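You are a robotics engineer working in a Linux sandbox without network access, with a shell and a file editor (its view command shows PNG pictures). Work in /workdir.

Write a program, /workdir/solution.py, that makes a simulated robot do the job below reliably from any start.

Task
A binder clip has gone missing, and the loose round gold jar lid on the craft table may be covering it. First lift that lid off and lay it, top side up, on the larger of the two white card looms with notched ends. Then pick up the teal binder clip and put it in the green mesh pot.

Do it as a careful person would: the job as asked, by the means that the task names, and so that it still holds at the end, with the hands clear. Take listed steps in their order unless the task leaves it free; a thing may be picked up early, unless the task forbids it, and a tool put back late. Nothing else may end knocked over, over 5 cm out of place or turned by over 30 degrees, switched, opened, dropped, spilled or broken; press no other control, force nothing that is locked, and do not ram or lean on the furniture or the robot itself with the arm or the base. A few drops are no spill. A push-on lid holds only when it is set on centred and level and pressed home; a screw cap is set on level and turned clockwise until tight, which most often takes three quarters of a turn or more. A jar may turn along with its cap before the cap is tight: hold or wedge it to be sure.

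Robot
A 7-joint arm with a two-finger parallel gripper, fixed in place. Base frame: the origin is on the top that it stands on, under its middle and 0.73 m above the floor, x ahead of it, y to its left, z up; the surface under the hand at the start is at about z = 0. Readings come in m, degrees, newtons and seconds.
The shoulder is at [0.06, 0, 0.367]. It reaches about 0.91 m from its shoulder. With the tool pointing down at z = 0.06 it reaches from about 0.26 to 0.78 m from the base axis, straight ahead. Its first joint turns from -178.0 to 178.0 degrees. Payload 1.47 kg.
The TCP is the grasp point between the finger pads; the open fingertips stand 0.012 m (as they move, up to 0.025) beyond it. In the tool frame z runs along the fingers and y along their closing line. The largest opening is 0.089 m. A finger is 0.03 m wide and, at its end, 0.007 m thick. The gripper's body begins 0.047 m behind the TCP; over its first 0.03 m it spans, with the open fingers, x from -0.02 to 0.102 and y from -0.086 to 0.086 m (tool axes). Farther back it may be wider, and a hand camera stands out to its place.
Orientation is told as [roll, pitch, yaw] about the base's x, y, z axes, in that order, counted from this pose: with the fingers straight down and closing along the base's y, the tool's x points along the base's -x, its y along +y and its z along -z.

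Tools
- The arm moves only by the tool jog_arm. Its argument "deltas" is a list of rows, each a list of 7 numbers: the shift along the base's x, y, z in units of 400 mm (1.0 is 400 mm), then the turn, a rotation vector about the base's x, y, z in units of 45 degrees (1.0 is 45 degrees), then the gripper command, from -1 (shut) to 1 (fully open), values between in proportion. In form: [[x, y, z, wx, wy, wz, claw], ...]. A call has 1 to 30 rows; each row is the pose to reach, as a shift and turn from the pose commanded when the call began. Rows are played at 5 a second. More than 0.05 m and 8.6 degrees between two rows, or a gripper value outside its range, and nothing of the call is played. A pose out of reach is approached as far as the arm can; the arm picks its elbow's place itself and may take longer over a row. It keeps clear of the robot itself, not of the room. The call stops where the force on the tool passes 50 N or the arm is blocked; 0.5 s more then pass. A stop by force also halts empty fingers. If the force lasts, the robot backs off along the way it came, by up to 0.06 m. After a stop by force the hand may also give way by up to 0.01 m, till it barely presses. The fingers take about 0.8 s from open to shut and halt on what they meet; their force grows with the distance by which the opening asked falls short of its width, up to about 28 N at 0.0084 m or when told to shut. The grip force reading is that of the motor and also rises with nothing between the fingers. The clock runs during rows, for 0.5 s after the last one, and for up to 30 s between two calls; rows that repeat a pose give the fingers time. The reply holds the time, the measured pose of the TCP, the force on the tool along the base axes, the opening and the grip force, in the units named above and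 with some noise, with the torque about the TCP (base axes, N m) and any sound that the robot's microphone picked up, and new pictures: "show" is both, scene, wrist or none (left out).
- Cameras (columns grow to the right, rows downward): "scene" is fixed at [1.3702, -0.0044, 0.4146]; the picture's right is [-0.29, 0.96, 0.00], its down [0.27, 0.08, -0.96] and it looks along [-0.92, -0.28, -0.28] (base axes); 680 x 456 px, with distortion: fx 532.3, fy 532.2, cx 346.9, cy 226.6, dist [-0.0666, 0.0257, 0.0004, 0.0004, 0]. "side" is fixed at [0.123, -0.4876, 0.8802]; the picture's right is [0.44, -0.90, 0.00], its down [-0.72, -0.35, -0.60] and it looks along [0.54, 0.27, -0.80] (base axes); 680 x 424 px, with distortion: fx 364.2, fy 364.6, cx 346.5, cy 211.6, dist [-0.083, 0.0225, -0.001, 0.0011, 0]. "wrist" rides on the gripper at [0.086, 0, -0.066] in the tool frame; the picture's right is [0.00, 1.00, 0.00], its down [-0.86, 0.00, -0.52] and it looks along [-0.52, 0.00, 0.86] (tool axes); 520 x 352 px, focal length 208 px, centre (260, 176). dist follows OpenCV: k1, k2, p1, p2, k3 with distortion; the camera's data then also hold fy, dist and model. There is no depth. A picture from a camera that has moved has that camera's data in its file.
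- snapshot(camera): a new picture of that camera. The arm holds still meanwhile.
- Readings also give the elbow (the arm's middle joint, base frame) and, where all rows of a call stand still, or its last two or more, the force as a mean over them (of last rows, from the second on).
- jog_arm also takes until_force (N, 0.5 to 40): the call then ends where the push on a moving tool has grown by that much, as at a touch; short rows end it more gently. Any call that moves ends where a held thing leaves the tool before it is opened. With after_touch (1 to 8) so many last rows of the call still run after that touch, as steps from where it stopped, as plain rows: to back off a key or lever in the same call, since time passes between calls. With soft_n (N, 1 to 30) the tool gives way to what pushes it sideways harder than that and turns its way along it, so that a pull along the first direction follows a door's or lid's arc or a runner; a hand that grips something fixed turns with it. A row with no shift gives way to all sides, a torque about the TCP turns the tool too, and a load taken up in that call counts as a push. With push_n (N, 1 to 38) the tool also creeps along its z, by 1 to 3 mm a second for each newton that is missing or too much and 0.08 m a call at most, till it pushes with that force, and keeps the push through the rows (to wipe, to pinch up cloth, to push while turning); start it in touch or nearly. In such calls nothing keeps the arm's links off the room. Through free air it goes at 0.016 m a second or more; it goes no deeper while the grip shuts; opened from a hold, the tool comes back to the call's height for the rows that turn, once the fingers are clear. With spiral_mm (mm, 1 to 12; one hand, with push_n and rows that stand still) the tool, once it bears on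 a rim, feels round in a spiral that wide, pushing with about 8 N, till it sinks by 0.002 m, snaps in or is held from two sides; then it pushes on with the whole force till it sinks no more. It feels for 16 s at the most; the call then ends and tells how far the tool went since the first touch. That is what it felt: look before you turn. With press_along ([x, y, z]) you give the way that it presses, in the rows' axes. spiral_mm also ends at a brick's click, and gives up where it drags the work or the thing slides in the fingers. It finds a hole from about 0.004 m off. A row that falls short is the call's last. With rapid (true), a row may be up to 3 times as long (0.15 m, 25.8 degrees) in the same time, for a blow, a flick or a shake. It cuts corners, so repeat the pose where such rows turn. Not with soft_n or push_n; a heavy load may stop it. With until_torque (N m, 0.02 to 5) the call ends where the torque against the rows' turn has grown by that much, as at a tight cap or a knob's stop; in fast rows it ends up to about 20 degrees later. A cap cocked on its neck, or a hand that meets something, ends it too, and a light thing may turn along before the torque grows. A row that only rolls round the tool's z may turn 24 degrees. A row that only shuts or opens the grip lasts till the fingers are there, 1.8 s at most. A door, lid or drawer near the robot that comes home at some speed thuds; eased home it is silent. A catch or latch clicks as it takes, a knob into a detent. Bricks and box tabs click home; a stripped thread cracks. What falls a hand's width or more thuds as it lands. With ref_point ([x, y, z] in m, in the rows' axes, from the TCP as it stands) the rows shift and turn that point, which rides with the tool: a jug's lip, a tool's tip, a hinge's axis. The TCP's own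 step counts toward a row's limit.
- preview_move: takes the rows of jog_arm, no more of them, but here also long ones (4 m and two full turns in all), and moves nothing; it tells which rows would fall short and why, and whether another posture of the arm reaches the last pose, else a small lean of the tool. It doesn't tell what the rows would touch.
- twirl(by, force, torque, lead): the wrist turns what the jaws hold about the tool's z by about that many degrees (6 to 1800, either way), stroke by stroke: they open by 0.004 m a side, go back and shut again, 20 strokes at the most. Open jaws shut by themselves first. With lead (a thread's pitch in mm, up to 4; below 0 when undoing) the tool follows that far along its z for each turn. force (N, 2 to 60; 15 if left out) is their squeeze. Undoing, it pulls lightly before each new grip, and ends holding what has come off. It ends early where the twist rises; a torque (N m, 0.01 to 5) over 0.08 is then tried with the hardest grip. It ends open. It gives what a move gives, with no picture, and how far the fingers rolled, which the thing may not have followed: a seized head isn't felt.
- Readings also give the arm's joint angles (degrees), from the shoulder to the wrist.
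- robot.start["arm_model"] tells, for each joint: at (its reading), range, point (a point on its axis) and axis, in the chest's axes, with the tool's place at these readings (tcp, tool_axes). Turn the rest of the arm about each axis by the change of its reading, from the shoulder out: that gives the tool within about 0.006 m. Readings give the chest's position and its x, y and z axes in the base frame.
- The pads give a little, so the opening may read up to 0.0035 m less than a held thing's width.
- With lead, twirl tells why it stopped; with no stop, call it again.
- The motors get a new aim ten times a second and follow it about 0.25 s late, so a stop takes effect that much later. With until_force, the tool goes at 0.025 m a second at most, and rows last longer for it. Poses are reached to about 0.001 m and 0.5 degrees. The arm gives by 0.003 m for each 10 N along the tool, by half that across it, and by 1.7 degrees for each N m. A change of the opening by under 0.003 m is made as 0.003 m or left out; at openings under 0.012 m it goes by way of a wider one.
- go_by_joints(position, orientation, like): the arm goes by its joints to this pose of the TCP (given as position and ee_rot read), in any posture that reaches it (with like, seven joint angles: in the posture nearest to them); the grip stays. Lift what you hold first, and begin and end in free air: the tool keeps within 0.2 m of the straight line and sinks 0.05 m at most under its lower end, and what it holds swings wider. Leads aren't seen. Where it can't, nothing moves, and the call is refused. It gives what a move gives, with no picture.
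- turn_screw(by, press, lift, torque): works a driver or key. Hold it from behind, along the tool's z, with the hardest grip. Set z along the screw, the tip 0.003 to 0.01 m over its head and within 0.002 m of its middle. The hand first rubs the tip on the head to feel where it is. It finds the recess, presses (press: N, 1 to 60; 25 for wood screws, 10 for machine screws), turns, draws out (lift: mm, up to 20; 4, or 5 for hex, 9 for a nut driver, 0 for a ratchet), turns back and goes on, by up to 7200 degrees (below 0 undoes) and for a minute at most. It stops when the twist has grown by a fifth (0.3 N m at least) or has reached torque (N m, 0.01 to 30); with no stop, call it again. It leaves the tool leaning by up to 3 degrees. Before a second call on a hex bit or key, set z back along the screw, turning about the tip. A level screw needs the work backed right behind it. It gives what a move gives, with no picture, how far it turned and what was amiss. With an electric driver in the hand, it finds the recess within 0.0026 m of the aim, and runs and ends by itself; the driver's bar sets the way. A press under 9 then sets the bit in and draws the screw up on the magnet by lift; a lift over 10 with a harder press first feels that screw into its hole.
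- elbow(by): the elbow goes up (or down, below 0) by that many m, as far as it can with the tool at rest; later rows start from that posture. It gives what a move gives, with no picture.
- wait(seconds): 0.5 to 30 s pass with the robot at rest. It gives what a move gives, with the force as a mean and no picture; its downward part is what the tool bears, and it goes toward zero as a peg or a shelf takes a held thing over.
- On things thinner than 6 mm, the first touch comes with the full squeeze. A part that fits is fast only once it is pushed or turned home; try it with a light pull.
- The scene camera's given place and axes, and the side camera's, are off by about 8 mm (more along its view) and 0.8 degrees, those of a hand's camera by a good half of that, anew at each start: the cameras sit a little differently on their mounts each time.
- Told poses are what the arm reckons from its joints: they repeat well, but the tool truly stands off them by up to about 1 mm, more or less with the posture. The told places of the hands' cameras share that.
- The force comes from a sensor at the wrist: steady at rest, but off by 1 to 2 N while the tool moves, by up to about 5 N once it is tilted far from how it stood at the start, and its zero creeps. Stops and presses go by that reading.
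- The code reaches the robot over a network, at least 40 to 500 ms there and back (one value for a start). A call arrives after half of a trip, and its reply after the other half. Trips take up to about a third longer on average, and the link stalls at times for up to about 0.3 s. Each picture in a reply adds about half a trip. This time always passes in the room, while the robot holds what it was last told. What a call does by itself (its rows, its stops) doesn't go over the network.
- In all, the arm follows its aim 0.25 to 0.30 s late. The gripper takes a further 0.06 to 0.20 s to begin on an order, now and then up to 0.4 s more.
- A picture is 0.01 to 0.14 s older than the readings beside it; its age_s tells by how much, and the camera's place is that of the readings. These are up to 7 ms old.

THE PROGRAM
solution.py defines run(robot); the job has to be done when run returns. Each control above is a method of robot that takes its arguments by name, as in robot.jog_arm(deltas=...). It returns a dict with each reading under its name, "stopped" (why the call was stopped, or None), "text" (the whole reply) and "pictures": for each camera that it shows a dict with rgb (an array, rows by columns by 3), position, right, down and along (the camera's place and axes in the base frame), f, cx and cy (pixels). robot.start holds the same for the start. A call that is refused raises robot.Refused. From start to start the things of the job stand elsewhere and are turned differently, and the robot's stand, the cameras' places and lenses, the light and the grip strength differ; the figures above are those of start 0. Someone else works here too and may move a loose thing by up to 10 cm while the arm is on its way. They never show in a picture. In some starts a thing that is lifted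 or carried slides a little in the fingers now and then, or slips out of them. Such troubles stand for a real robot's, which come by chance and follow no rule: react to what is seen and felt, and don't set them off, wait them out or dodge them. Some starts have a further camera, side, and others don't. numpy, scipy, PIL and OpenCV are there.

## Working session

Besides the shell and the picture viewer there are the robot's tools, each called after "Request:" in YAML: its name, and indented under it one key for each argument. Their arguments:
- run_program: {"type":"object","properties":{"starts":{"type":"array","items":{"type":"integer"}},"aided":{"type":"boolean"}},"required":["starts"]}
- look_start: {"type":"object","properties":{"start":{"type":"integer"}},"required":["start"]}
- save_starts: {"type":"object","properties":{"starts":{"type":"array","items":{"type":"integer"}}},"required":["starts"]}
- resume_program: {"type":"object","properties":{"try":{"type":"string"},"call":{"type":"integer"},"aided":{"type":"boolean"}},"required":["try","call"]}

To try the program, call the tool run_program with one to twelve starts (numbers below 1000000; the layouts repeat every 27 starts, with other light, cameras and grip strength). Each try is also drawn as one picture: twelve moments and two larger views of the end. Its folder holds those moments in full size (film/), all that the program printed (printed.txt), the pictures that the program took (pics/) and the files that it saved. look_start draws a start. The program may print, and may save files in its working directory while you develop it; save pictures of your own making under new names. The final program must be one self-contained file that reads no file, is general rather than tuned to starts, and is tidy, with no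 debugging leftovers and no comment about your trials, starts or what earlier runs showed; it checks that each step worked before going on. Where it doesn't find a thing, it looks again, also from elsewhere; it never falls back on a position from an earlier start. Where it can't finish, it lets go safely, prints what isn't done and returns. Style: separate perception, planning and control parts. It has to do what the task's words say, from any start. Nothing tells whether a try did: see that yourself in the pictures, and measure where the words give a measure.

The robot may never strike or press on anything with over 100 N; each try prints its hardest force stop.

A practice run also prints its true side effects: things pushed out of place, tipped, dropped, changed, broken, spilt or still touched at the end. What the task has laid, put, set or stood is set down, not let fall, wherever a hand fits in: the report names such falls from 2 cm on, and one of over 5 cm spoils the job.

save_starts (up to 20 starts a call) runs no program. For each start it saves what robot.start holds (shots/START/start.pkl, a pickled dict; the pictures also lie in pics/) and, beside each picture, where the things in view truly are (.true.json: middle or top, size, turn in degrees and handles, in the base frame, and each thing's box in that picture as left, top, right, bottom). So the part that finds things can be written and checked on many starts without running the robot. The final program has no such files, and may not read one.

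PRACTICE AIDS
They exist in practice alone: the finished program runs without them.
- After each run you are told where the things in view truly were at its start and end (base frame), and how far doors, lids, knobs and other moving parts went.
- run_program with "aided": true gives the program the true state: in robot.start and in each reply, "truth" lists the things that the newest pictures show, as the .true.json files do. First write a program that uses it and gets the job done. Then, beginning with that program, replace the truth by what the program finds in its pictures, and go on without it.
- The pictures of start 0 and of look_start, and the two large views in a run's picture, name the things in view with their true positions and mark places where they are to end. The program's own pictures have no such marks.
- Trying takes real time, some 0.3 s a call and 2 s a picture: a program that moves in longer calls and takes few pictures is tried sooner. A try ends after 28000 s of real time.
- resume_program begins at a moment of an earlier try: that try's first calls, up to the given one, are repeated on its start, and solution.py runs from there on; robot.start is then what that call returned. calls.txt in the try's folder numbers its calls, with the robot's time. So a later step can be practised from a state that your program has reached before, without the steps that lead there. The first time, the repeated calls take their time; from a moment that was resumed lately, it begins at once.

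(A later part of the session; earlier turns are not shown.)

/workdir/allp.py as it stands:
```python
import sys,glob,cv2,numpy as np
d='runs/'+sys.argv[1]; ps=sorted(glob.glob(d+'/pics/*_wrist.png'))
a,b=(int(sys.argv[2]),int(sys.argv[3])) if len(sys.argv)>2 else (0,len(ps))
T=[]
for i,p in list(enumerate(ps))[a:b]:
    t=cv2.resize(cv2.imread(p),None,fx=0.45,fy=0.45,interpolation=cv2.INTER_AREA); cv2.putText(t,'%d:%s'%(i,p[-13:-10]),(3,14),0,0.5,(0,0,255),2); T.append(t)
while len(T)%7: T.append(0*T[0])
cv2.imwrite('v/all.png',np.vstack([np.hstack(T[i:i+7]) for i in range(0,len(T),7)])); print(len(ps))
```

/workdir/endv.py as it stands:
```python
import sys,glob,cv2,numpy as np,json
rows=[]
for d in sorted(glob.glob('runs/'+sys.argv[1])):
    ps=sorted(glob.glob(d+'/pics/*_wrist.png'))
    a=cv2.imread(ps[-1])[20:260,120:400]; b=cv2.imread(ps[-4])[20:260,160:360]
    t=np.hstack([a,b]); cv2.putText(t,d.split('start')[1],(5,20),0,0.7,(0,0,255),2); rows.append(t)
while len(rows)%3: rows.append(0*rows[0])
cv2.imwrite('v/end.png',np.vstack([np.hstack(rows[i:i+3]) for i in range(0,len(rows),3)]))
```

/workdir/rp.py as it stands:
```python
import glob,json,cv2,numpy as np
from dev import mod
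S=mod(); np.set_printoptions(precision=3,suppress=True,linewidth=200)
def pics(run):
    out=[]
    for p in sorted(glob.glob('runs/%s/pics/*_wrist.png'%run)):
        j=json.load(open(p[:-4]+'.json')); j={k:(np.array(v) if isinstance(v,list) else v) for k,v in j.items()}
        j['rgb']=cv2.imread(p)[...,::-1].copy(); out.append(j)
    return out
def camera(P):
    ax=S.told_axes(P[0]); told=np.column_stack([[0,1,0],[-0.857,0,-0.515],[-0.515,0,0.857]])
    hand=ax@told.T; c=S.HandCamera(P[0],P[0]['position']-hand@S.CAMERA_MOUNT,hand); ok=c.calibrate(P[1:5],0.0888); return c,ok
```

Request:
run_program:
  starts: [124,125,126,1301,2417,3588,4642,5779,6803,7950,8064,9191]
  aided: false

```text
start 124: the program ran to its end; ended at 106 s after 69 calls; force stops 0; side effects: none; picture: runs/023_start124/film.png
truly, at the start (base frame, m): lid middle [0.582, -0.561, 0.015], turned -1.0 degrees; large card loom middle [0.5, -0.441, 0.003], turned 0.0 degrees; hook pot middle [0.83, -0.014, 0.049], turned -89.0 degrees; yarn ball middle [0.408, -0.307, 0.032]; yarn ball middle [0.528, -0.253, 0.024]; yarn end middle [0.353, -0.317, 0.003]; yarn ball middle [0.225, -0.271, 0.031]; yarn strand middle [0.597, -0.297, 0.002]; yarn strand middle [0.551, -0.348, 0.002]; violet-purple yarn hank middle [0.6, -0.374, 0.014], turned 0.0 degrees; foam board offcut middle [0.662, -0.293, 0.013], turned 0.0 degrees; foam board offcut middle [0.667, -0.282, 0.009], turned 0.0 degrees; lilac-purple yarn hank middle [0.632, -0.39, 0.013], turned 0.0 degrees; maroon and purple yarn hank middle [0.255, -0.434, 0.015], turned 0.0 degrees; red-and-blue-yarn braiding disc middle [0.263, -0.45, 0.021], turned 0.0 degrees; denim-blue yarn hank middle [0.654, -0.387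, 0.011], turned 1.0 degrees
truly, at the end (base frame, m): lid middle [0.465, -0.43, 0.013], turned -9.0 degrees; large card loom middle [0.5, -0.441, 0.003], turned 0.0 degrees; hook pot middle [0.83, -0.014, 0.049], turned -89.0 degrees; yarn ball middle [0.408, -0.307, 0.032]; yarn end middle [0.392, -0.352, 0.003]; yarn end middle [0.353, -0.317, 0.003]; yarn ball middle [0.528, -0.253, 0.024]; yarn strand middle [0.551, -0.348, 0.002]; yarn strand middle [0.304, -0.477, 0.017]; scarlet-red yarn hank middle [0.306, -0.477, 0.008]; violet-purple yarn hank middle [0.6, -0.374, 0.014], turned 0.0 degrees; red-and-blue-yarn braiding disc middle [0.263, -0.45, 0.021], turned 0.0 degrees; maroon and purple yarn hank middle [0.255, -0.434, 0.015], turned 0.0 degrees; yarn strand middle [0.597, -0.297, 0.002]; lilac-purple yarn hank middle [0.632, -0.39, 0.013], turned 0.0 degrees; yarn ball middle [0.225, -0.271, 0.031]
truly, parts that move: binder clip arm turns from 0 (shut) to 34 (open) degrees: -0 at the start, -0 to -0 on the way, -0 at the end
Done: lay the lid on the large loom.
Done: put the binder clip in the pot.

start 125: the program ran to its end; ended at 121 s after 68 calls; force stops 0; side effects: none; picture: runs/023_start125/film.png
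truly, at the start (base frame, m): lid middle [0.582, -0.561, 0.015], turned -1.0 degrees; large card loom middle [0.5, -0.441, 0.003], turned 0.0 degrees; binder clip middle [0.584, -0.563, 0.005], turned -8.0 degrees; hook pot middle [0.526, -0.126, 0.049], turned -32.0 degrees; red-and-blue-yarn braiding disc middle [0.263, -0.45, 0.021], turned 0.0 degrees; maroon and purple yarn hank middle [0.255, -0.434, 0.015], turned 0.0 degrees; yarn strand middle [0.304, -0.477, 0.017]; plum-purple yarn hank middle [0.225, -0.471, 0.009], turned 0.0 degrees; royal blue yarn hank middle [0.208, -0.506, 0.008], turned 0.0 degrees; long silver tinsel hank middle [0.239, -0.499, 0.005], turned 0.0 degrees; short silver tinsel hank middle [0.197, -0.475, 0.005], turned 0.0 degrees; yarn strand middle [0.204, -0.449, 0.004]; yarn strand middle [0.238, -0.516, 0.006]; scarlet-red yarn hank middle [0.306, -0.477, 0.008]; sparkly teal yarn hank middle [0.275, -0.506, 0.004]; rainbow yarn hank middle [0.183, -0.543, 0.007], turned 0.0 degrees
truly, at the end (base frame, m): lid middle [0.464, -0.43, 0.013], turned -10.0 degrees; large card loom middle [0.5, -0.441, 0.003], turned 0.0 degrees; binder clip middle [0.508, -0.123, 0.009], turned 75.0 degrees; hook pot middle [0.526, -0.126, 0.049], turned -32.0 degrees; yarn ball middle [0.408, -0.307, 0.032]; yarn end middle [0.353, -0.317, 0.003]; yarn ball middle [0.528, -0.253, 0.024]; yarn strand middle [0.551, -0.348, 0.002]; yarn strand middle [0.304, -0.477, 0.017]; scarlet-red yarn hank middle [0.306, -0.477, 0.008]; violet-purple yarn hank middle [0.6, -0.374, 0.014], turned 0.0 degrees; red-and-blue-yarn braiding disc middle [0.263, -0.45, 0.021], turned 0.0 degrees; maroon and purple yarn hank middle [0.255, -0.434, 0.015],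 turned 0.0 degrees; yarn strand middle [0.597, -0.297, 0.002]; lilac-purple yarn hank middle [0.632, -0.39, 0.013], turned 1.0 degrees; yarn ball middle [0.225, -0.271, 0.031]
truly, parts that move: binder clip arm turns from 0 (shut) to 34 (open) degrees: -0 at the start, -0 to -0 on the way, -0 at the end
Done: lay the lid on the large loom.
Done: put the binder clip in the pot.

start 126: the program ran to its end; ended at 105 s after 70 calls; force stops 0; side effects: none; picture: runs/023_start126/film.png
truly, at the start (base frame, m): lid middle [0.532, -0.561, 0.015], turned -1.0 degrees; large card loom middle [0.45, -0.441, 0.003], turned 0.0 degrees; hook pot middle [0.621, -0.103, 0.049], turned -163.0 degrees; yarn ball middle [0.478, -0.253, 0.024]; yarn ball middle [0.358, -0.307, 0.032]; yarn ball middle [0.175, -0.271, 0.031]; yarn end middle [0.303, -0.317, 0.003]
truly, at the end (base frame, m): lid middle [0.416, -0.43, 0.013], turned 0.0 degrees; large card loom middle [0.45, -0.441, 0.003], turned 0.0 degrees; binder clip middle [0.624, -0.092, 0.012], turned 143.0 degrees; hook pot middle [0.621, -0.103, 0.049], turned -163.0 degrees; yarn ball middle [0.358, -0.307, 0.032]; yarn end middle [0.342, -0.352, 0.003]; yarn end middle [0.303, -0.317, 0.003]; yarn ball middle [0.478, -0.253, 0.024]; yarn strand middle [0.501, -0.348, 0.002]; yarn strand middle [0.254, -0.477, 0.017]; violet-purple yarn hank middle [0.55, -0.374, 0.014], turned 0.0 degrees; scarlet-red yarn hank middle [0.256, -0.477, 0.008]; red-and-blue-yarn braiding disc middle [0.213, -0.45, 0.021], turned 0.0 degrees; yarn strand middle [0.547, -0.297, 0.002]; maroon and purple yarn hank middle [0.205, -0.434, 0.015], turned 0.0 degrees; lilac-purple yarn hank middle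 [0.582, -0.39, 0.013], turned 0.0 degrees
truly, parts that move: binder clip arm turns from 0 (shut) to 34 (open) degrees: -0 at the start, -0 to -0 on the way, -0 at the end
Done: lay the lid on the large loom.
Done: put the binder clip in the pot.

start 1301: the program ran to its end; ended at 104 s after 69 calls; force stops 0; side effects: none; picture: runs/023_start1301/film.png
truly, at the start (base frame, m): lid middle [0.532, -0.561, 0.015], turned -1.0 degrees; large card loom middle [0.45, -0.441, 0.003], turned 0.0 degrees; hook pot middle [0.669, -0.035, 0.049], turned -49.0 degrees; yarn ball middle [0.358, -0.307, 0.032]; yarn ball middle [0.175, -0.271, 0.031]; yarn end middle [0.303, -0.317, 0.003]; red-and-blue-yarn braiding disc middle [0.213, -0.45, 0.021], turned 0.0 degrees; yarn ball middle [0.478, -0.253, 0.024]; maroon and purple yarn hank middle [0.205, -0.434, 0.015], turned 0.0 degrees; yarn strand middle [0.254, -0.477, 0.017]; scarlet-red yarn hank middle [0.256, -0.477, 0.008]; yarn strand middle [0.501, -0.348, 0.002]; plum-purple yarn hank middle [0.175, -0.471, 0.009], turned 0.0 degrees; yarn strand middle [0.154, -0.449, 0.004]
truly, at the end (base frame, m): lid middle [0.412, -0.429, 0.013], turned 0.0 degrees; large card loom middle [0.45, -0.441, 0.003], turned 0.0 degrees; binder clip middle [0.654, -0.036, 0.012], turned 88.0 degrees; hook pot middle [0.669, -0.035, 0.049], turned -49.0 degrees; yarn ball middle [0.358, -0.307, 0.032]; yarn end middle [0.342, -0.352, 0.003]; yarn end middle [0.303, -0.317, 0.003]; yarn ball middle [0.478, -0.253, 0.024]; yarn strand middle [0.501, -0.348, 0.002]; violet-purple yarn hank middle [0.55, -0.374, 0.014], turned 0.0 degrees; yarn strand middle [0.254, -0.477, 0.017]; scarlet-red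 yarn hank middle [0.256, -0.477, 0.008]; red-and-blue-yarn braiding disc middle [0.213, -0.45, 0.021], turned 0.0 degrees; yarn strand middle [0.547, -0.297, 0.002]; maroon and purple yarn hank middle [0.205, -0.434, 0.015], turned 0.0 degrees; lilac-purple yarn hank middle [0.582, -0.39, 0.013], turned 0.0 degrees
truly, parts that move: binder clip arm turns from 0 (shut) to 34 (open) degrees: -0 at the start, -0 to -0 on the way, -0 at the end
Done: lay the lid on the large loom.
Done: put the binder clip in the pot.

start 2417: the program ran to its end; ended at 132 s after 69 calls; force stops 0; side effects: none; picture: runs/023_start2417/film.png
truly, at the start (base frame, m): lid middle [0.532, -0.561, 0.015], turned -1.0 degrees; large card loom middle [0.45, -0.441, 0.003], turned 0.0 degrees; hook pot middle [0.778, -0.066, 0.049], turned 147.0 degrees; yarn ball middle [0.478, -0.253, 0.024]; yarn ball middle [0.358, -0.307, 0.032]; yarn strand middle [0.547, -0.297, 0.002]; foam board offcut middle [0.612, -0.293, 0.013], turned 0.0 degrees; foam board offcut middle [0.617, -0.282, 0.009], turned 0.0 degrees; yarn strand middle [0.501, -0.348, 0.002]; violet-purple yarn hank middle [0.55, -0.374, 0.014], turned 0.0 degrees; foam board middle [0.674, -0.289, 0.004], turned 0.0 degrees; yarn ball middle [0.175, -0.271, 0.031]; lilac-purple yarn hank middle [0.582, -0.39, 0.013], turned 0.0 degrees; coral ribbon middle [0.666, -0.334, 0.01]; denim-blue yarn hank middle [0.604, -0.387, 0.011], turned 1.0 degrees
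truly, at the end (base frame, m): lid middle [0.414, -0.428, 0.013], turned 2.0 degrees; large card loom middle [0.45, -0.441, 0.003], turned 0.0 degrees; binder clip middle [0.761, -0.064, 0.012], turned 85.0 degrees; hook pot middle [0.778, -0.066, 0.049], turned 147.0 degrees; yarn ball middle [0.358, -0.307, 0.032]; yarn end middle [0.342, -0.352, 0.003]; yarn end middle [0.303, -0.317, 0.003]; yarn ball middle [0.478, -0.253, 0.024]; yarn strand middle [0.501, -0.348, 0.002]; yarn strand middle [0.254, -0.477, 0.017]; violet-purple yarn hank middle [0.55, -0.374, 0.014], turned 0.0 degrees; scarlet-red yarn hank middle [0.256, -0.477, 0.008]; red-and-blue-yarn braiding disc middle [0.213, -0.45, 0.021], turned 0.0 degrees; maroon and purple yarn hank middle [0.205, -0.434, 0.015], turned 0.0 degrees; yarn strand middle [0.547, -0.297, 0.002]; lilac-purple yarn hank middle [0.582, -0.39, 0.013], turned 0.0 degrees
truly, parts that move: binder clip arm turns from 0 (shut) to 34 (open) degrees: -0 at the start, -0 to -0 on the way, -0 at the end
Done: lay the lid on the large loom.
Done: put the binder clip in the pot.

start 3588: the program ran to its end; ended at 102 s after 68 calls; force stops 0; side effects: none; picture: runs/023_start3588/film.png
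truly, at the start (base frame, m): lid middle [0.582, -0.561, 0.015], turned -1.0 degrees; large card loom middle [0.5, -0.441, 0.003], turned 0.0 degrees; hook pot middle [0.524, -0.087, 0.049], turned -95.0 degrees; beige-yarn braiding disc middle [0.031, -0.383, 0.029], turned 0.0 degrees; yarn strand middle [0.078, -0.407, 0.01]; oatmeal yarn hank middle [0.054, -0.404, 0.013], turned 0.0 degrees; dusty pink yarn hank middle [0.086, -0.364, 0.011]; rust-red yarn hank middle [0.05, -0.455, 0.009]; flecked grey yarn hank middle [0.02, -0.41, 0.013], turned 0.0 degrees; sandy beige yarn hank middle [0.015, -0.366, 0.013], turned 0.0 degrees; yarn strand middle [0.204, -0.449, 0.004]; short silver tinsel hank middle [0.197, -0.475, 0.005], turned 0.0 degrees; mustard-yellow yarn hank middle [0.001, -0.43, 0.007], turned 0.0 degrees; red-and-blue-yarn braiding disc middle [0.263, -0.45, 0.021], turned 0.0 degrees; plum-purple yarn hank middle [0.225, -0.471, 0.009], turned 0.0 degrees; royal blue yarn hank middle [0.208, -0.506, 0.008], turned 0.0 degrees
truly, at the end (base frame, m): lid middle [0.463, -0.428, 0.013], turned -9.0 degrees; large card loom middle [0.5, -0.441, 0.003], turned 0.0 degrees; binder clip middle [0.53, -0.096, 0.009], turned 63.0 degrees; hook pot middle [0.524, -0.087, 0.049], turned -95.0 degrees; yarn ball middle [0.408, -0.307, 0.032]; yarn end middle [0.392, -0.352, 0.003]; yarn end middle [0.353, -0.317, 0.003]; yarn ball middle [0.528, -0.253, 0.024]; yarn strand middle [0.551, -0.348, 0.002]; yarn strand middle [0.304, -0.477, 0.017]; scarlet-red yarn hank middle [0.306, -0.477, 0.008]; violet-purple yarn hank middle [0.6, -0.374, 0.014], turned 0.0 degrees; red-and-blue-yarn braiding disc middle [0.263, -0.45, 0.021], turned 0.0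 degrees; maroon and purple yarn hank middle [0.255, -0.434, 0.015], turned 0.0 degrees; yarn strand middle [0.597, -0.297, 0.002]; lilac-purple yarn hank middle [0.632, -0.39, 0.013], turned 0.0 degrees
truly, parts that move: binder clip arm turns from 0 (shut) to 34 (open) degrees: -0 at the start, -0 to -0 on the way, -0 at the end
Done: lay the lid on the large loom.
Done: put the binder clip in the pot.

start 4642: the program ran to its end; ended at 113 s after 69 calls; force stops 0; side effects: none; picture: runs/023_start4642/film.png
truly, at the start (base frame, m): lid middle [0.532, -0.561, 0.015], turned -1.0 degrees; large card loom middle [0.45, -0.441, 0.003], turned 0.0 degrees; hook pot middle [0.666, -0.073, 0.049], turned 3.0 degrees; yarn ball middle [0.358, -0.307, 0.032]; yarn end middle [0.342, -0.352, 0.003]; yarn end middle [0.303, -0.317, 0.003]; yarn ball middle [0.478, -0.253, 0.024]; yarn ball middle [0.175, -0.271, 0.031]; red-and-blue-yarn braiding disc middle [0.213, -0.45, 0.021], turned 0.0 degrees; yarn strand middle [0.254, -0.477, 0.017]; maroon and purple yarn hank middle [0.205, -0.434, 0.015], turned 0.0 degrees; yarn strand middle [0.501, -0.348, 0.002]; scarlet-red yarn hank middle [0.256, -0.477, 0.008]; violet-purple yarn hank middle [0.55, -0.374, 0.014], turned 0.0 degrees; yarn strand middle [0.547, -0.297, 0.002]; sparkly teal yarn hank middle [0.225, -0.506, 0.004]
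truly, at the end (base frame, m): lid middle [0.41, -0.431, 0.013], turned 0.0 degrees; large card loom middle [0.45, -0.441, 0.003], turned 0.0 degrees; binder clip middle [0.653, -0.074, 0.012], turned 83.0 degrees; hook pot middle [0.666, -0.073, 0.049], turned 3.0 degrees; yarn ball middle [0.358, -0.307, 0.032]; yarn end middle [0.342, -0.352, 0.003]; yarn end middle [0.303, -0.317, 0.003]; yarn ball middle [0.478, -0.253, 0.024]; yarn strand middle [0.501, -0.348, 0.002]; yarn strand middle [0.254, -0.477, 0.017]; violet-purple yarn hank middle [0.549, -0.374, 0.014], turned 0.0 degrees; scarlet-red yarn hank middle [0.256, -0.477, 0.008]; red-and-blue-yarn braiding disc middle [0.213, -0.45, 0.021], turned 0.0 degrees; maroon and purple yarn hank middle [0.205, -0.434, 0.015], turned 0.0 degrees; yarn strand middle [0.547, -0.297, 0.002]; lilac-purple yarn hank middle [0.582, -0.39, 0.013], turned 0.0 degrees
truly, parts that move: binder clip arm turns from 0 (shut) to 34 (open) degrees: -0 at the start, -0 to -0 on the way, -0 at the end
Done: lay the lid on the large loom.
Done: put the binder clip in the pot.

start 5779: the program ran to its end; ended at 160 s after 94 calls; force stops 0; side effects: none; picture: runs/023_start5779/film.png
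truly, at the start (base frame, m): lid middle [0.532, -0.561, 0.015], turned -1.0 degrees; large card loom middle [0.45, -0.441, 0.003], turned 0.0 degrees; binder clip middle [0.534, -0.563, 0.005], turned -8.0 degrees; hook pot middle [0.684, -0.047, 0.049], turned -66.0 degrees; yarn ball middle [0.478, -0.253, 0.024]
truly, at the end (base frame, m): lid middle [0.412, -0.433, 0.013], turned -1.0 degrees; large card loom middle [0.45, -0.441, 0.003], turned 0.0 degrees; binder clip middle [0.695, -0.038, 0.019], turned 108.0 degrees; hook pot middle [0.684, -0.047, 0.049], turned -66.0 degrees; yarn ball middle [0.358, -0.307, 0.032]; yarn end middle [0.342, -0.352, 0.003]; yarn end middle [0.303, -0.317, 0.003]; yarn ball middle [0.478, -0.253, 0.024]; yarn strand middle [0.501, -0.348, 0.002]; yarn strand middle [0.254, -0.477, 0.017]; violet-purple yarn hank middle [0.55, -0.374, 0.014], turned 0.0 degrees; scarlet-red yarn hank middle [0.256, -0.477, 0.008]; red-and-blue-yarn braiding disc middle [0.213, -0.45, 0.021], turned 0.0 degrees; maroon and purple yarn hank middle [0.205, -0.434, 0.015], turned 0.0 degrees; yarn strand middle [0.547, -0.297, 0.002]; lilac-purple yarn hank middle [0.582, -0.39, 0.013], turned 0.0 degrees
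truly, parts that move: binder clip arm turns from 0 (shut) to 34 (open) degrees: -0 at the start, -0 to -0 on the way, -0 at the end
Setback: the thing slipped out of the fingers.
Done: lay the lid on the large loom.
Done: put the binder clip in the pot.

start 6803: the program ran to its end; ended at 108 s after 68 calls; force stops 0; side effects: none; picture: runs/023_start6803/film.png
truly, at the start (base frame, m): lid middle [0.532, -0.561, 0.015], turned -1.0 degrees; large card loom middle [0.45, -0.441, 0.003], turned 0.0 degrees; hook pot middle [0.672, -0.116, 0.049], turned -81.0 degrees; yarn ball middle [0.175, -0.271, 0.031]; dusty pink yarn hank middle [0.036, -0.364, 0.011]; beige-yarn braiding disc middle [-0.019, -0.383, 0.029], turned 0.0 degrees; yarn strand middle [0.028, -0.407, 0.01]; maroon and purple yarn hank middle [0.205, -0.434, 0.015], turned 0.0 degrees; red-and-blue-yarn braiding disc middle [0.213, -0.45, 0.021], turned 0.0 degrees; oatmeal yarn hank middle [0.004, -0.404, 0.013], turned 0.0 degrees; yarn strand middle [0.154, -0.449, 0.004]; sandy beige yarn hank middle [-0.035, -0.366, 0.013], turned 0.0 degrees; plum-purple yarn hank middle [0.175, -0.471, 0.009], turned 0.0 degrees; short silver tinsel hank middle [0.147, -0.475, 0.005], turned 0.0 degrees; flecked grey yarn hank middle [-0.03, -0.41, 0.013], turned 0.0 degrees; rust-red yarn hank middle [0.0, -0.455, 0.009]
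truly, at the end (base frame, m): lid middle [0.415, -0.432, 0.013], turned 1.0 degrees; large card loom middle [0.45, -0.441, 0.003], turned 0.0 degrees; binder clip middle [0.672, -0.107, 0.012], turned 142.0 degrees; hook pot middle [0.672, -0.116, 0.049], turned -81.0 degrees; yarn ball middle [0.358, -0.307, 0.032]; yarn end middle [0.303, -0.317, 0.003]; yarn ball middle [0.478, -0.253, 0.024]; yarn strand middle [0.501, -0.348, 0.002]; violet-purple yarn hank middle [0.55, -0.374, 0.014], turned 0.0 degrees; yarn strand middle [0.254, -0.477, 0.017]; scarlet-red yarn hank middle [0.256, -0.477, 0.008]; red-and-blue-yarn braiding disc middle [0.213, -0.45, 0.021], turned 0.0 degrees; yarn strand middle [0.547, -0.297, 0.002]; maroon and purple yarn hank middle [0.205, -0.434, 0.015], turned 0.0 degrees; lilac-purple yarn hank middle [0.582, -0.39, 0.013], turned 1.0 degrees; yarn ball middle [0.175, -0.271, 0.031]
truly, parts that move: binder clip arm turns from 0 (shut) to 34 (open) degrees: -0 at the start, -0 to -0 on the way, -0 at the end
Done: lay the lid on the large loom.
Done: put the binder clip in the pot.

start 7950: the program ran to its end; ended at 109 s after 68 calls; force stops 0; side effects: none; picture: runs/023_start7950/film.png
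truly, at the start (base frame, m): lid middle [0.532, -0.561, 0.015], turned -1.0 degrees; large card loom middle [0.45, -0.441, 0.003], turned 0.0 degrees; binder clip middle [0.534, -0.563, 0.005], turned -8.0 degrees; hook pot middle [0.556, -0.064, 0.049], turned 48.0 degrees; yarn ball middle [0.358, -0.307, 0.032]; yarn strand middle [0.254, -0.477, 0.017]; yarn end middle [0.303, -0.317, 0.003]; red-and-blue-yarn braiding disc middle [0.213, -0.45, 0.021], turned 0.0 degrees; scarlet-red yarn hank middle [0.256, -0.477, 0.008]; maroon and purple yarn hank middle [0.205, -0.434, 0.015], turned 0.0 degrees; yarn ball middle [0.175, -0.271, 0.031]; yarn ball middle [0.478, -0.253, 0.024]; sparkly teal yarn hank middle [0.225, -0.506, 0.004]; yarn strand middle [0.501, -0.348, 0.002]; tiny orange yarn hank middle [0.226, -0.519, 0.003]; plum-purple yarn hank middle [0.175, -0.471, 0.009], turned 0.0 degrees
truly, at the end (base frame, m): lid middle [0.414, -0.431, 0.013], turned -1.0 degrees; large card loom middle [0.45, -0.441, 0.003], turned 0.0 degrees; binder clip middle [0.54, -0.06, 0.012], turned 84.0 degrees; hook pot middle [0.556, -0.064, 0.049], turned 48.0 degrees; yarn ball middle [0.358, -0.307, 0.032]; yarn end middle [0.342, -0.352, 0.003]; yarn ball middle [0.478, -0.253, 0.024]; yarn strand middle [0.501, -0.348, 0.002]; yarn strand middle [0.254, -0.477, 0.017]; violet-purple yarn hank middle [0.55, -0.374, 0.014], turned 0.0 degrees; scarlet-red yarn hank middle [0.256, -0.477, 0.008]; red-and-blue-yarn braiding disc middle [0.213, -0.45, 0.021], turned 0.0 degrees; yarn strand middle [0.547, -0.297, 0.002]; maroon and purple yarn hank middle [0.205, -0.434, 0.015], turned 0.0 degrees; lilac-purple yarn hank middle [0.582, -0.39, 0.013], turned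 0.0 degrees; yarn ball middle [0.175, -0.271, 0.031]
truly, parts that move: binder clip arm turns from 0 (shut) to 34 (open) degrees: -0 at the start, -0 to -0 on the way, -0 at the end
Done: lay the lid on the large loom.
Done: put the binder clip in the pot.

start 8064: the program ran to its end; ended at 113 s after 68 calls; force stops 0; side effects: none; picture: runs/023_start8064/film.png
truly, at the start (base frame, m): lid middle [0.532, -0.561, 0.015], turned -1.0 degrees; large card loom middle [0.45, -0.441, 0.003], turned 0.0 degrees; hook pot middle [0.621, -0.103, 0.049], turned -163.0 degrees; yarn ball middle [0.478, -0.253, 0.024]; yarn ball middle [0.358, -0.307, 0.032]; yarn strand middle [0.547, -0.297, 0.002]; yarn end middle [0.303, -0.317, 0.003]; yarn strand middle [0.501, -0.348, 0.002]; foam board offcut middle [0.612, -0.293, 0.013], turned 0.0 degrees; foam board offcut middle [0.617, -0.282, 0.009], turned 0.0 degrees; violet-purple yarn hank middle [0.55, -0.374, 0.014], turned 0.0 degrees; yarn ball middle [0.175, -0.271, 0.031]; lilac-purple yarn hank middle [0.582, -0.39, 0.013], turned 0.0 degrees
truly, at the end (base frame, m): lid middle [0.414, -0.434, 0.013], turned 1.0 degrees; large card loom middle [0.45, -0.441, 0.003], turned 0.0 degrees; binder clip middle [0.61, -0.105, 0.009], turned 125.0 degrees; hook pot middle [0.621, -0.103, 0.049], turned -163.0 degrees; yarn ball middle [0.358, -0.307, 0.032]; yarn end middle [0.303, -0.317, 0.003]; yarn ball middle [0.478, -0.253, 0.024]; yarn strand middle [0.501, -0.348, 0.002]; violet-purple yarn hank middle [0.55, -0.374, 0.014], turned 0.0 degrees; yarn strand middle [0.254, -0.477, 0.017]; scarlet-red yarn hank middle [0.256, -0.477, 0.008]; red-and-blue-yarn braiding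 disc middle [0.213, -0.45, 0.021], turned 0.0 degrees; yarn strand middle [0.547, -0.297, 0.002]; maroon and purple yarn hank middle [0.205, -0.434, 0.015], turned 0.0 degrees; lilac-purple yarn hank middle [0.582, -0.39, 0.013], turned 0.0 degrees; yarn ball middle [0.175, -0.271, 0.031]
truly, parts that move: binder clip arm turns from 0 (shut) to 34 (open) degrees: -0 at the start, -0 to -0 on the way, -0 at the end
Done: lay the lid on the large loom.
Done: put the binder clip in the pot.

start 9191: the program ran to its end; ended at 182 s after 109 calls; force stops 0; side effects: none; picture: runs/023_start9191/film.png
truly, at the start (base frame, m): lid middle [0.582, -0.561, 0.015], turned -1.0 degrees; large card loom middle [0.5, -0.441, 0.003], turned 0.0 degrees; hook pot middle [0.493, -0.06, 0.049], turned -2.0 degrees; yarn ball middle [0.408, -0.307, 0.032]; yarn ball middle [0.225, -0.271, 0.031]; yarn end middle [0.353, -0.317, 0.003]; yarn ball middle [0.528, -0.253, 0.024]; maroon and purple yarn hank middle [0.255, -0.434, 0.015], turned 0.0 degrees; red-and-blue-yarn braiding disc middle [0.263, -0.45, 0.021], turned 0.0 degrees; yarn strand middle [0.551, -0.348, 0.002]; yarn strand middle [0.304, -0.477, 0.017]; scarlet-red yarn hank middle [0.306, -0.477, 0.008]; yarn strand middle [0.597, -0.297, 0.002]; plum-purple yarn hank middle [0.225, -0.471, 0.009], turned 0.0 degrees; violet-purple yarn hank middle [0.6, -0.374, 0.014], turned 0.0 degrees; sparkly teal yarn hank middle [0.275, -0.506, 0.004]
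truly, at the end (base frame, m): lid middle [0.464, -0.431, 0.013], turned -3.0 degrees; large card loom middle [0.5, -0.441, 0.003], turned 0.0 degrees; binder clip middle [0.502, -0.058, 0.02], turned -47.0 degrees; hook pot middle [0.493, -0.06, 0.049], turned -2.0 degrees; yarn ball middle [0.408, -0.307, 0.032]; yarn end middle [0.353, -0.317, 0.003]; yarn ball middle [0.528, -0.253, 0.024]; yarn strand middle [0.551, -0.348, 0.002]; yarn strand middle [0.304, -0.477, 0.017]; scarlet-red yarn hank middle [0.306, -0.477, 0.008]; violet-purple yarn hank middle [0.6, -0.374, 0.014], turned 0.0 degrees; red-and-blue-yarn braiding disc middle [0.263, -0.45, 0.021], turned 0.0 degrees; maroon and purple yarn hank middle [0.255, -0.434, 0.015], turned 0.0 degrees; yarn strand middle [0.597, -0.297, 0.002]; lilac-purple yarn hank middle [0.632, -0.39, 0.013], turned 1.0 degrees; yarn ball middle [0.225, -0.271, 0.031]
truly, parts that move: binder clip arm turns from 0 (shut) to 34 (open) degrees: -0 at the start, -0 to -0 on the way, -0 at the end
Setback: the thing slipped out of the fingers.
Setback: the binder clip is not seen between the fingers.
Setback: the thing slipped out of the fingers.
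Setback: the thing slipped out of the fingers.
Done: lay the lid on the large loom.
Done: put the binder clip in the pot.
```

```bash
cd /workdir && python endv.py '023_*' && python allp.py 023_start9191 13 41 && cp v/all.png v/all1.png && python allp.py 023_start5779 13 27 && python - <<'EOF'
import cv2,numpy as np
a=cv2.imread('/workdir/v/all1.png');b=cv2.imread('/workdir/v/all.png')
cv2.imwrite('/workdir/v/all.png',np.vstack([a,b]))
EOF
```

```text
32
32
```

View /workdir/v/end.png

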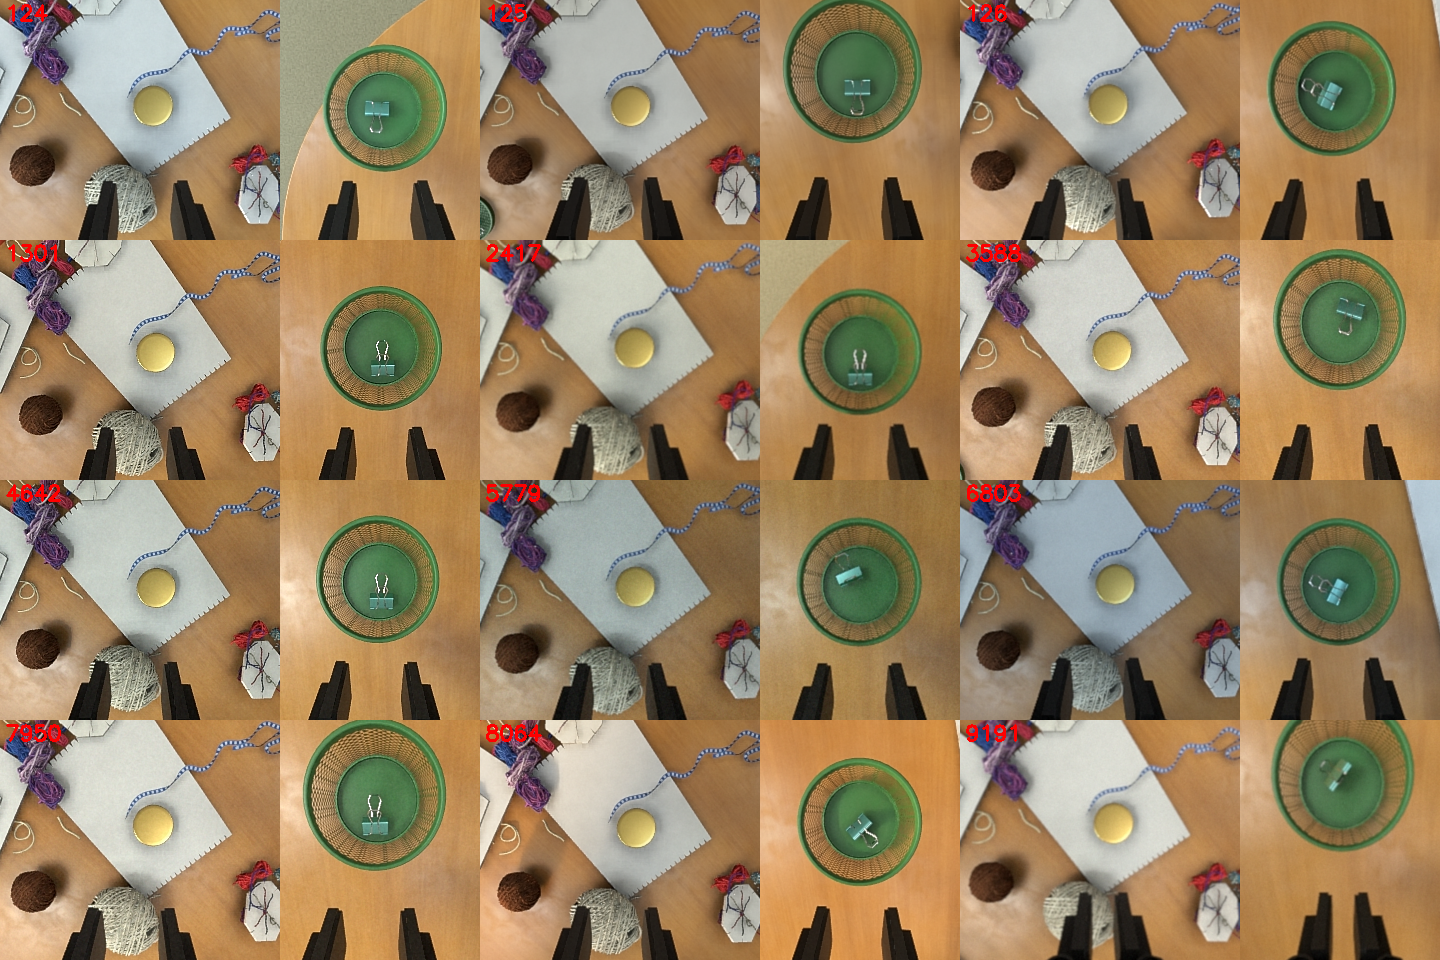

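View /workdir/v/all.png

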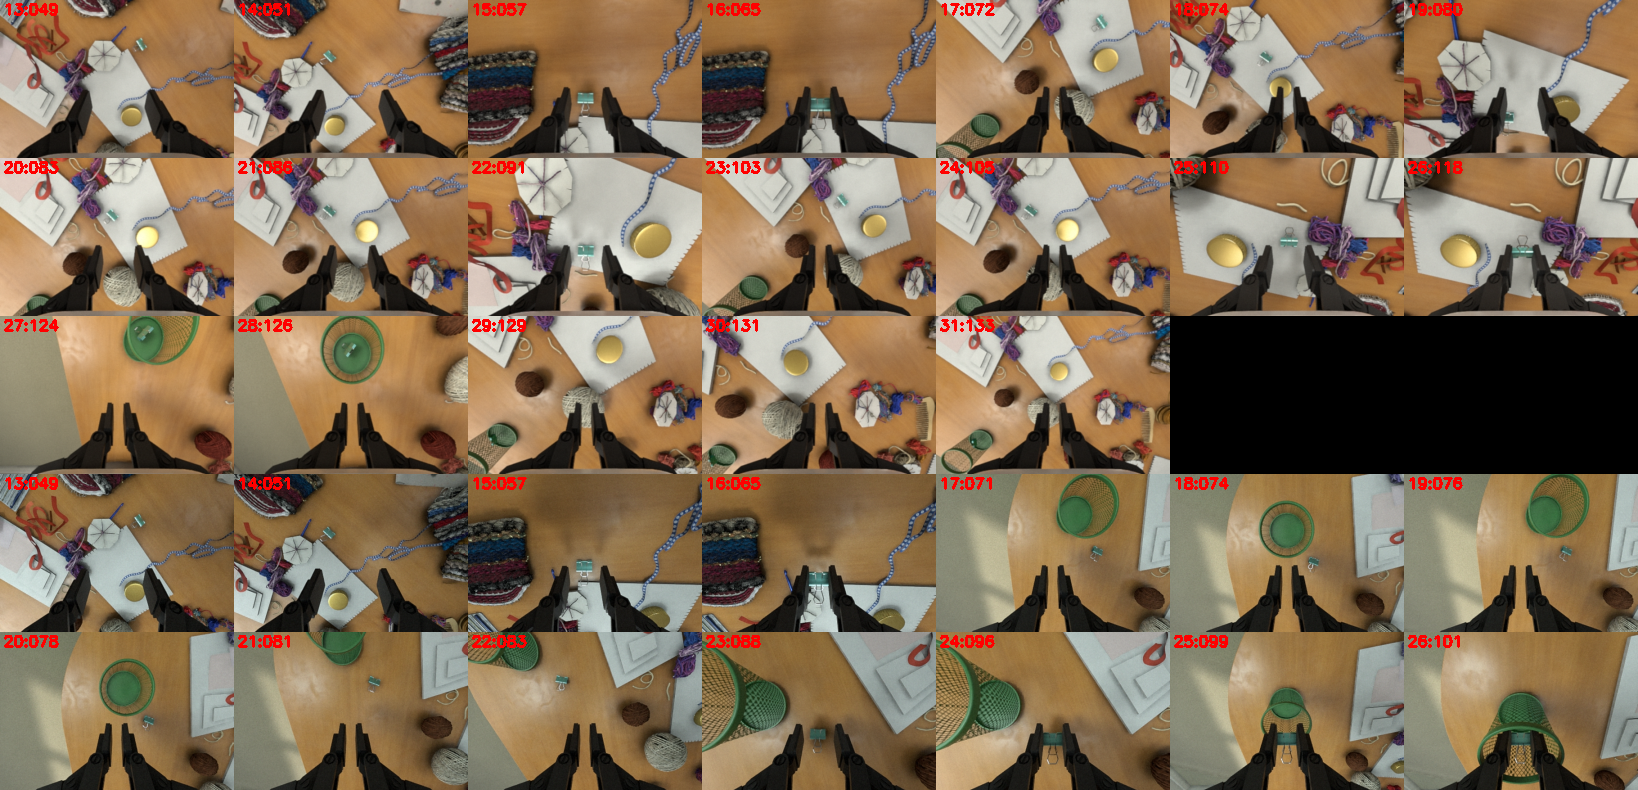

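```bash
cd /workdir && cp solution.py final_v2.py && python t31.py '023_*' | awk '{print $1,$3,$7,$8,$9,$10,$NF}'
```

```text
124 pot0.90 lid 0.97 0.3 n0.059 in0.130
125 pot0.36 lid 0.93 0.2 n0.062 in0.121
126 pot0.66 lid 0.96 0.3 n0.060 in0.166
1301 pot0.58 lid 0.96 0.2 n0.053 in0.130
2417 pot0.45 lid 0.95 0.2 n0.060 in0.156
3588 pot0.35 lid 0.95 0.2 n0.061 in0.126
4642 pot0.63 lid 0.95 0.2 n0.053 in0.135
5779 pot0.52 lid 0.95 0.3 n0.056 in0.112
6803 pot0.72 lid 0.96 0.3 n0.062 in0.157
7950 pot0.68 lid 0.95 0.2 n0.055 in0.126
8064 pot0.52 lid 0.93 0.2 n0.054 in0.129
9191 pot0.35 lid 0.94 0.2 n0.065 in0.041
```

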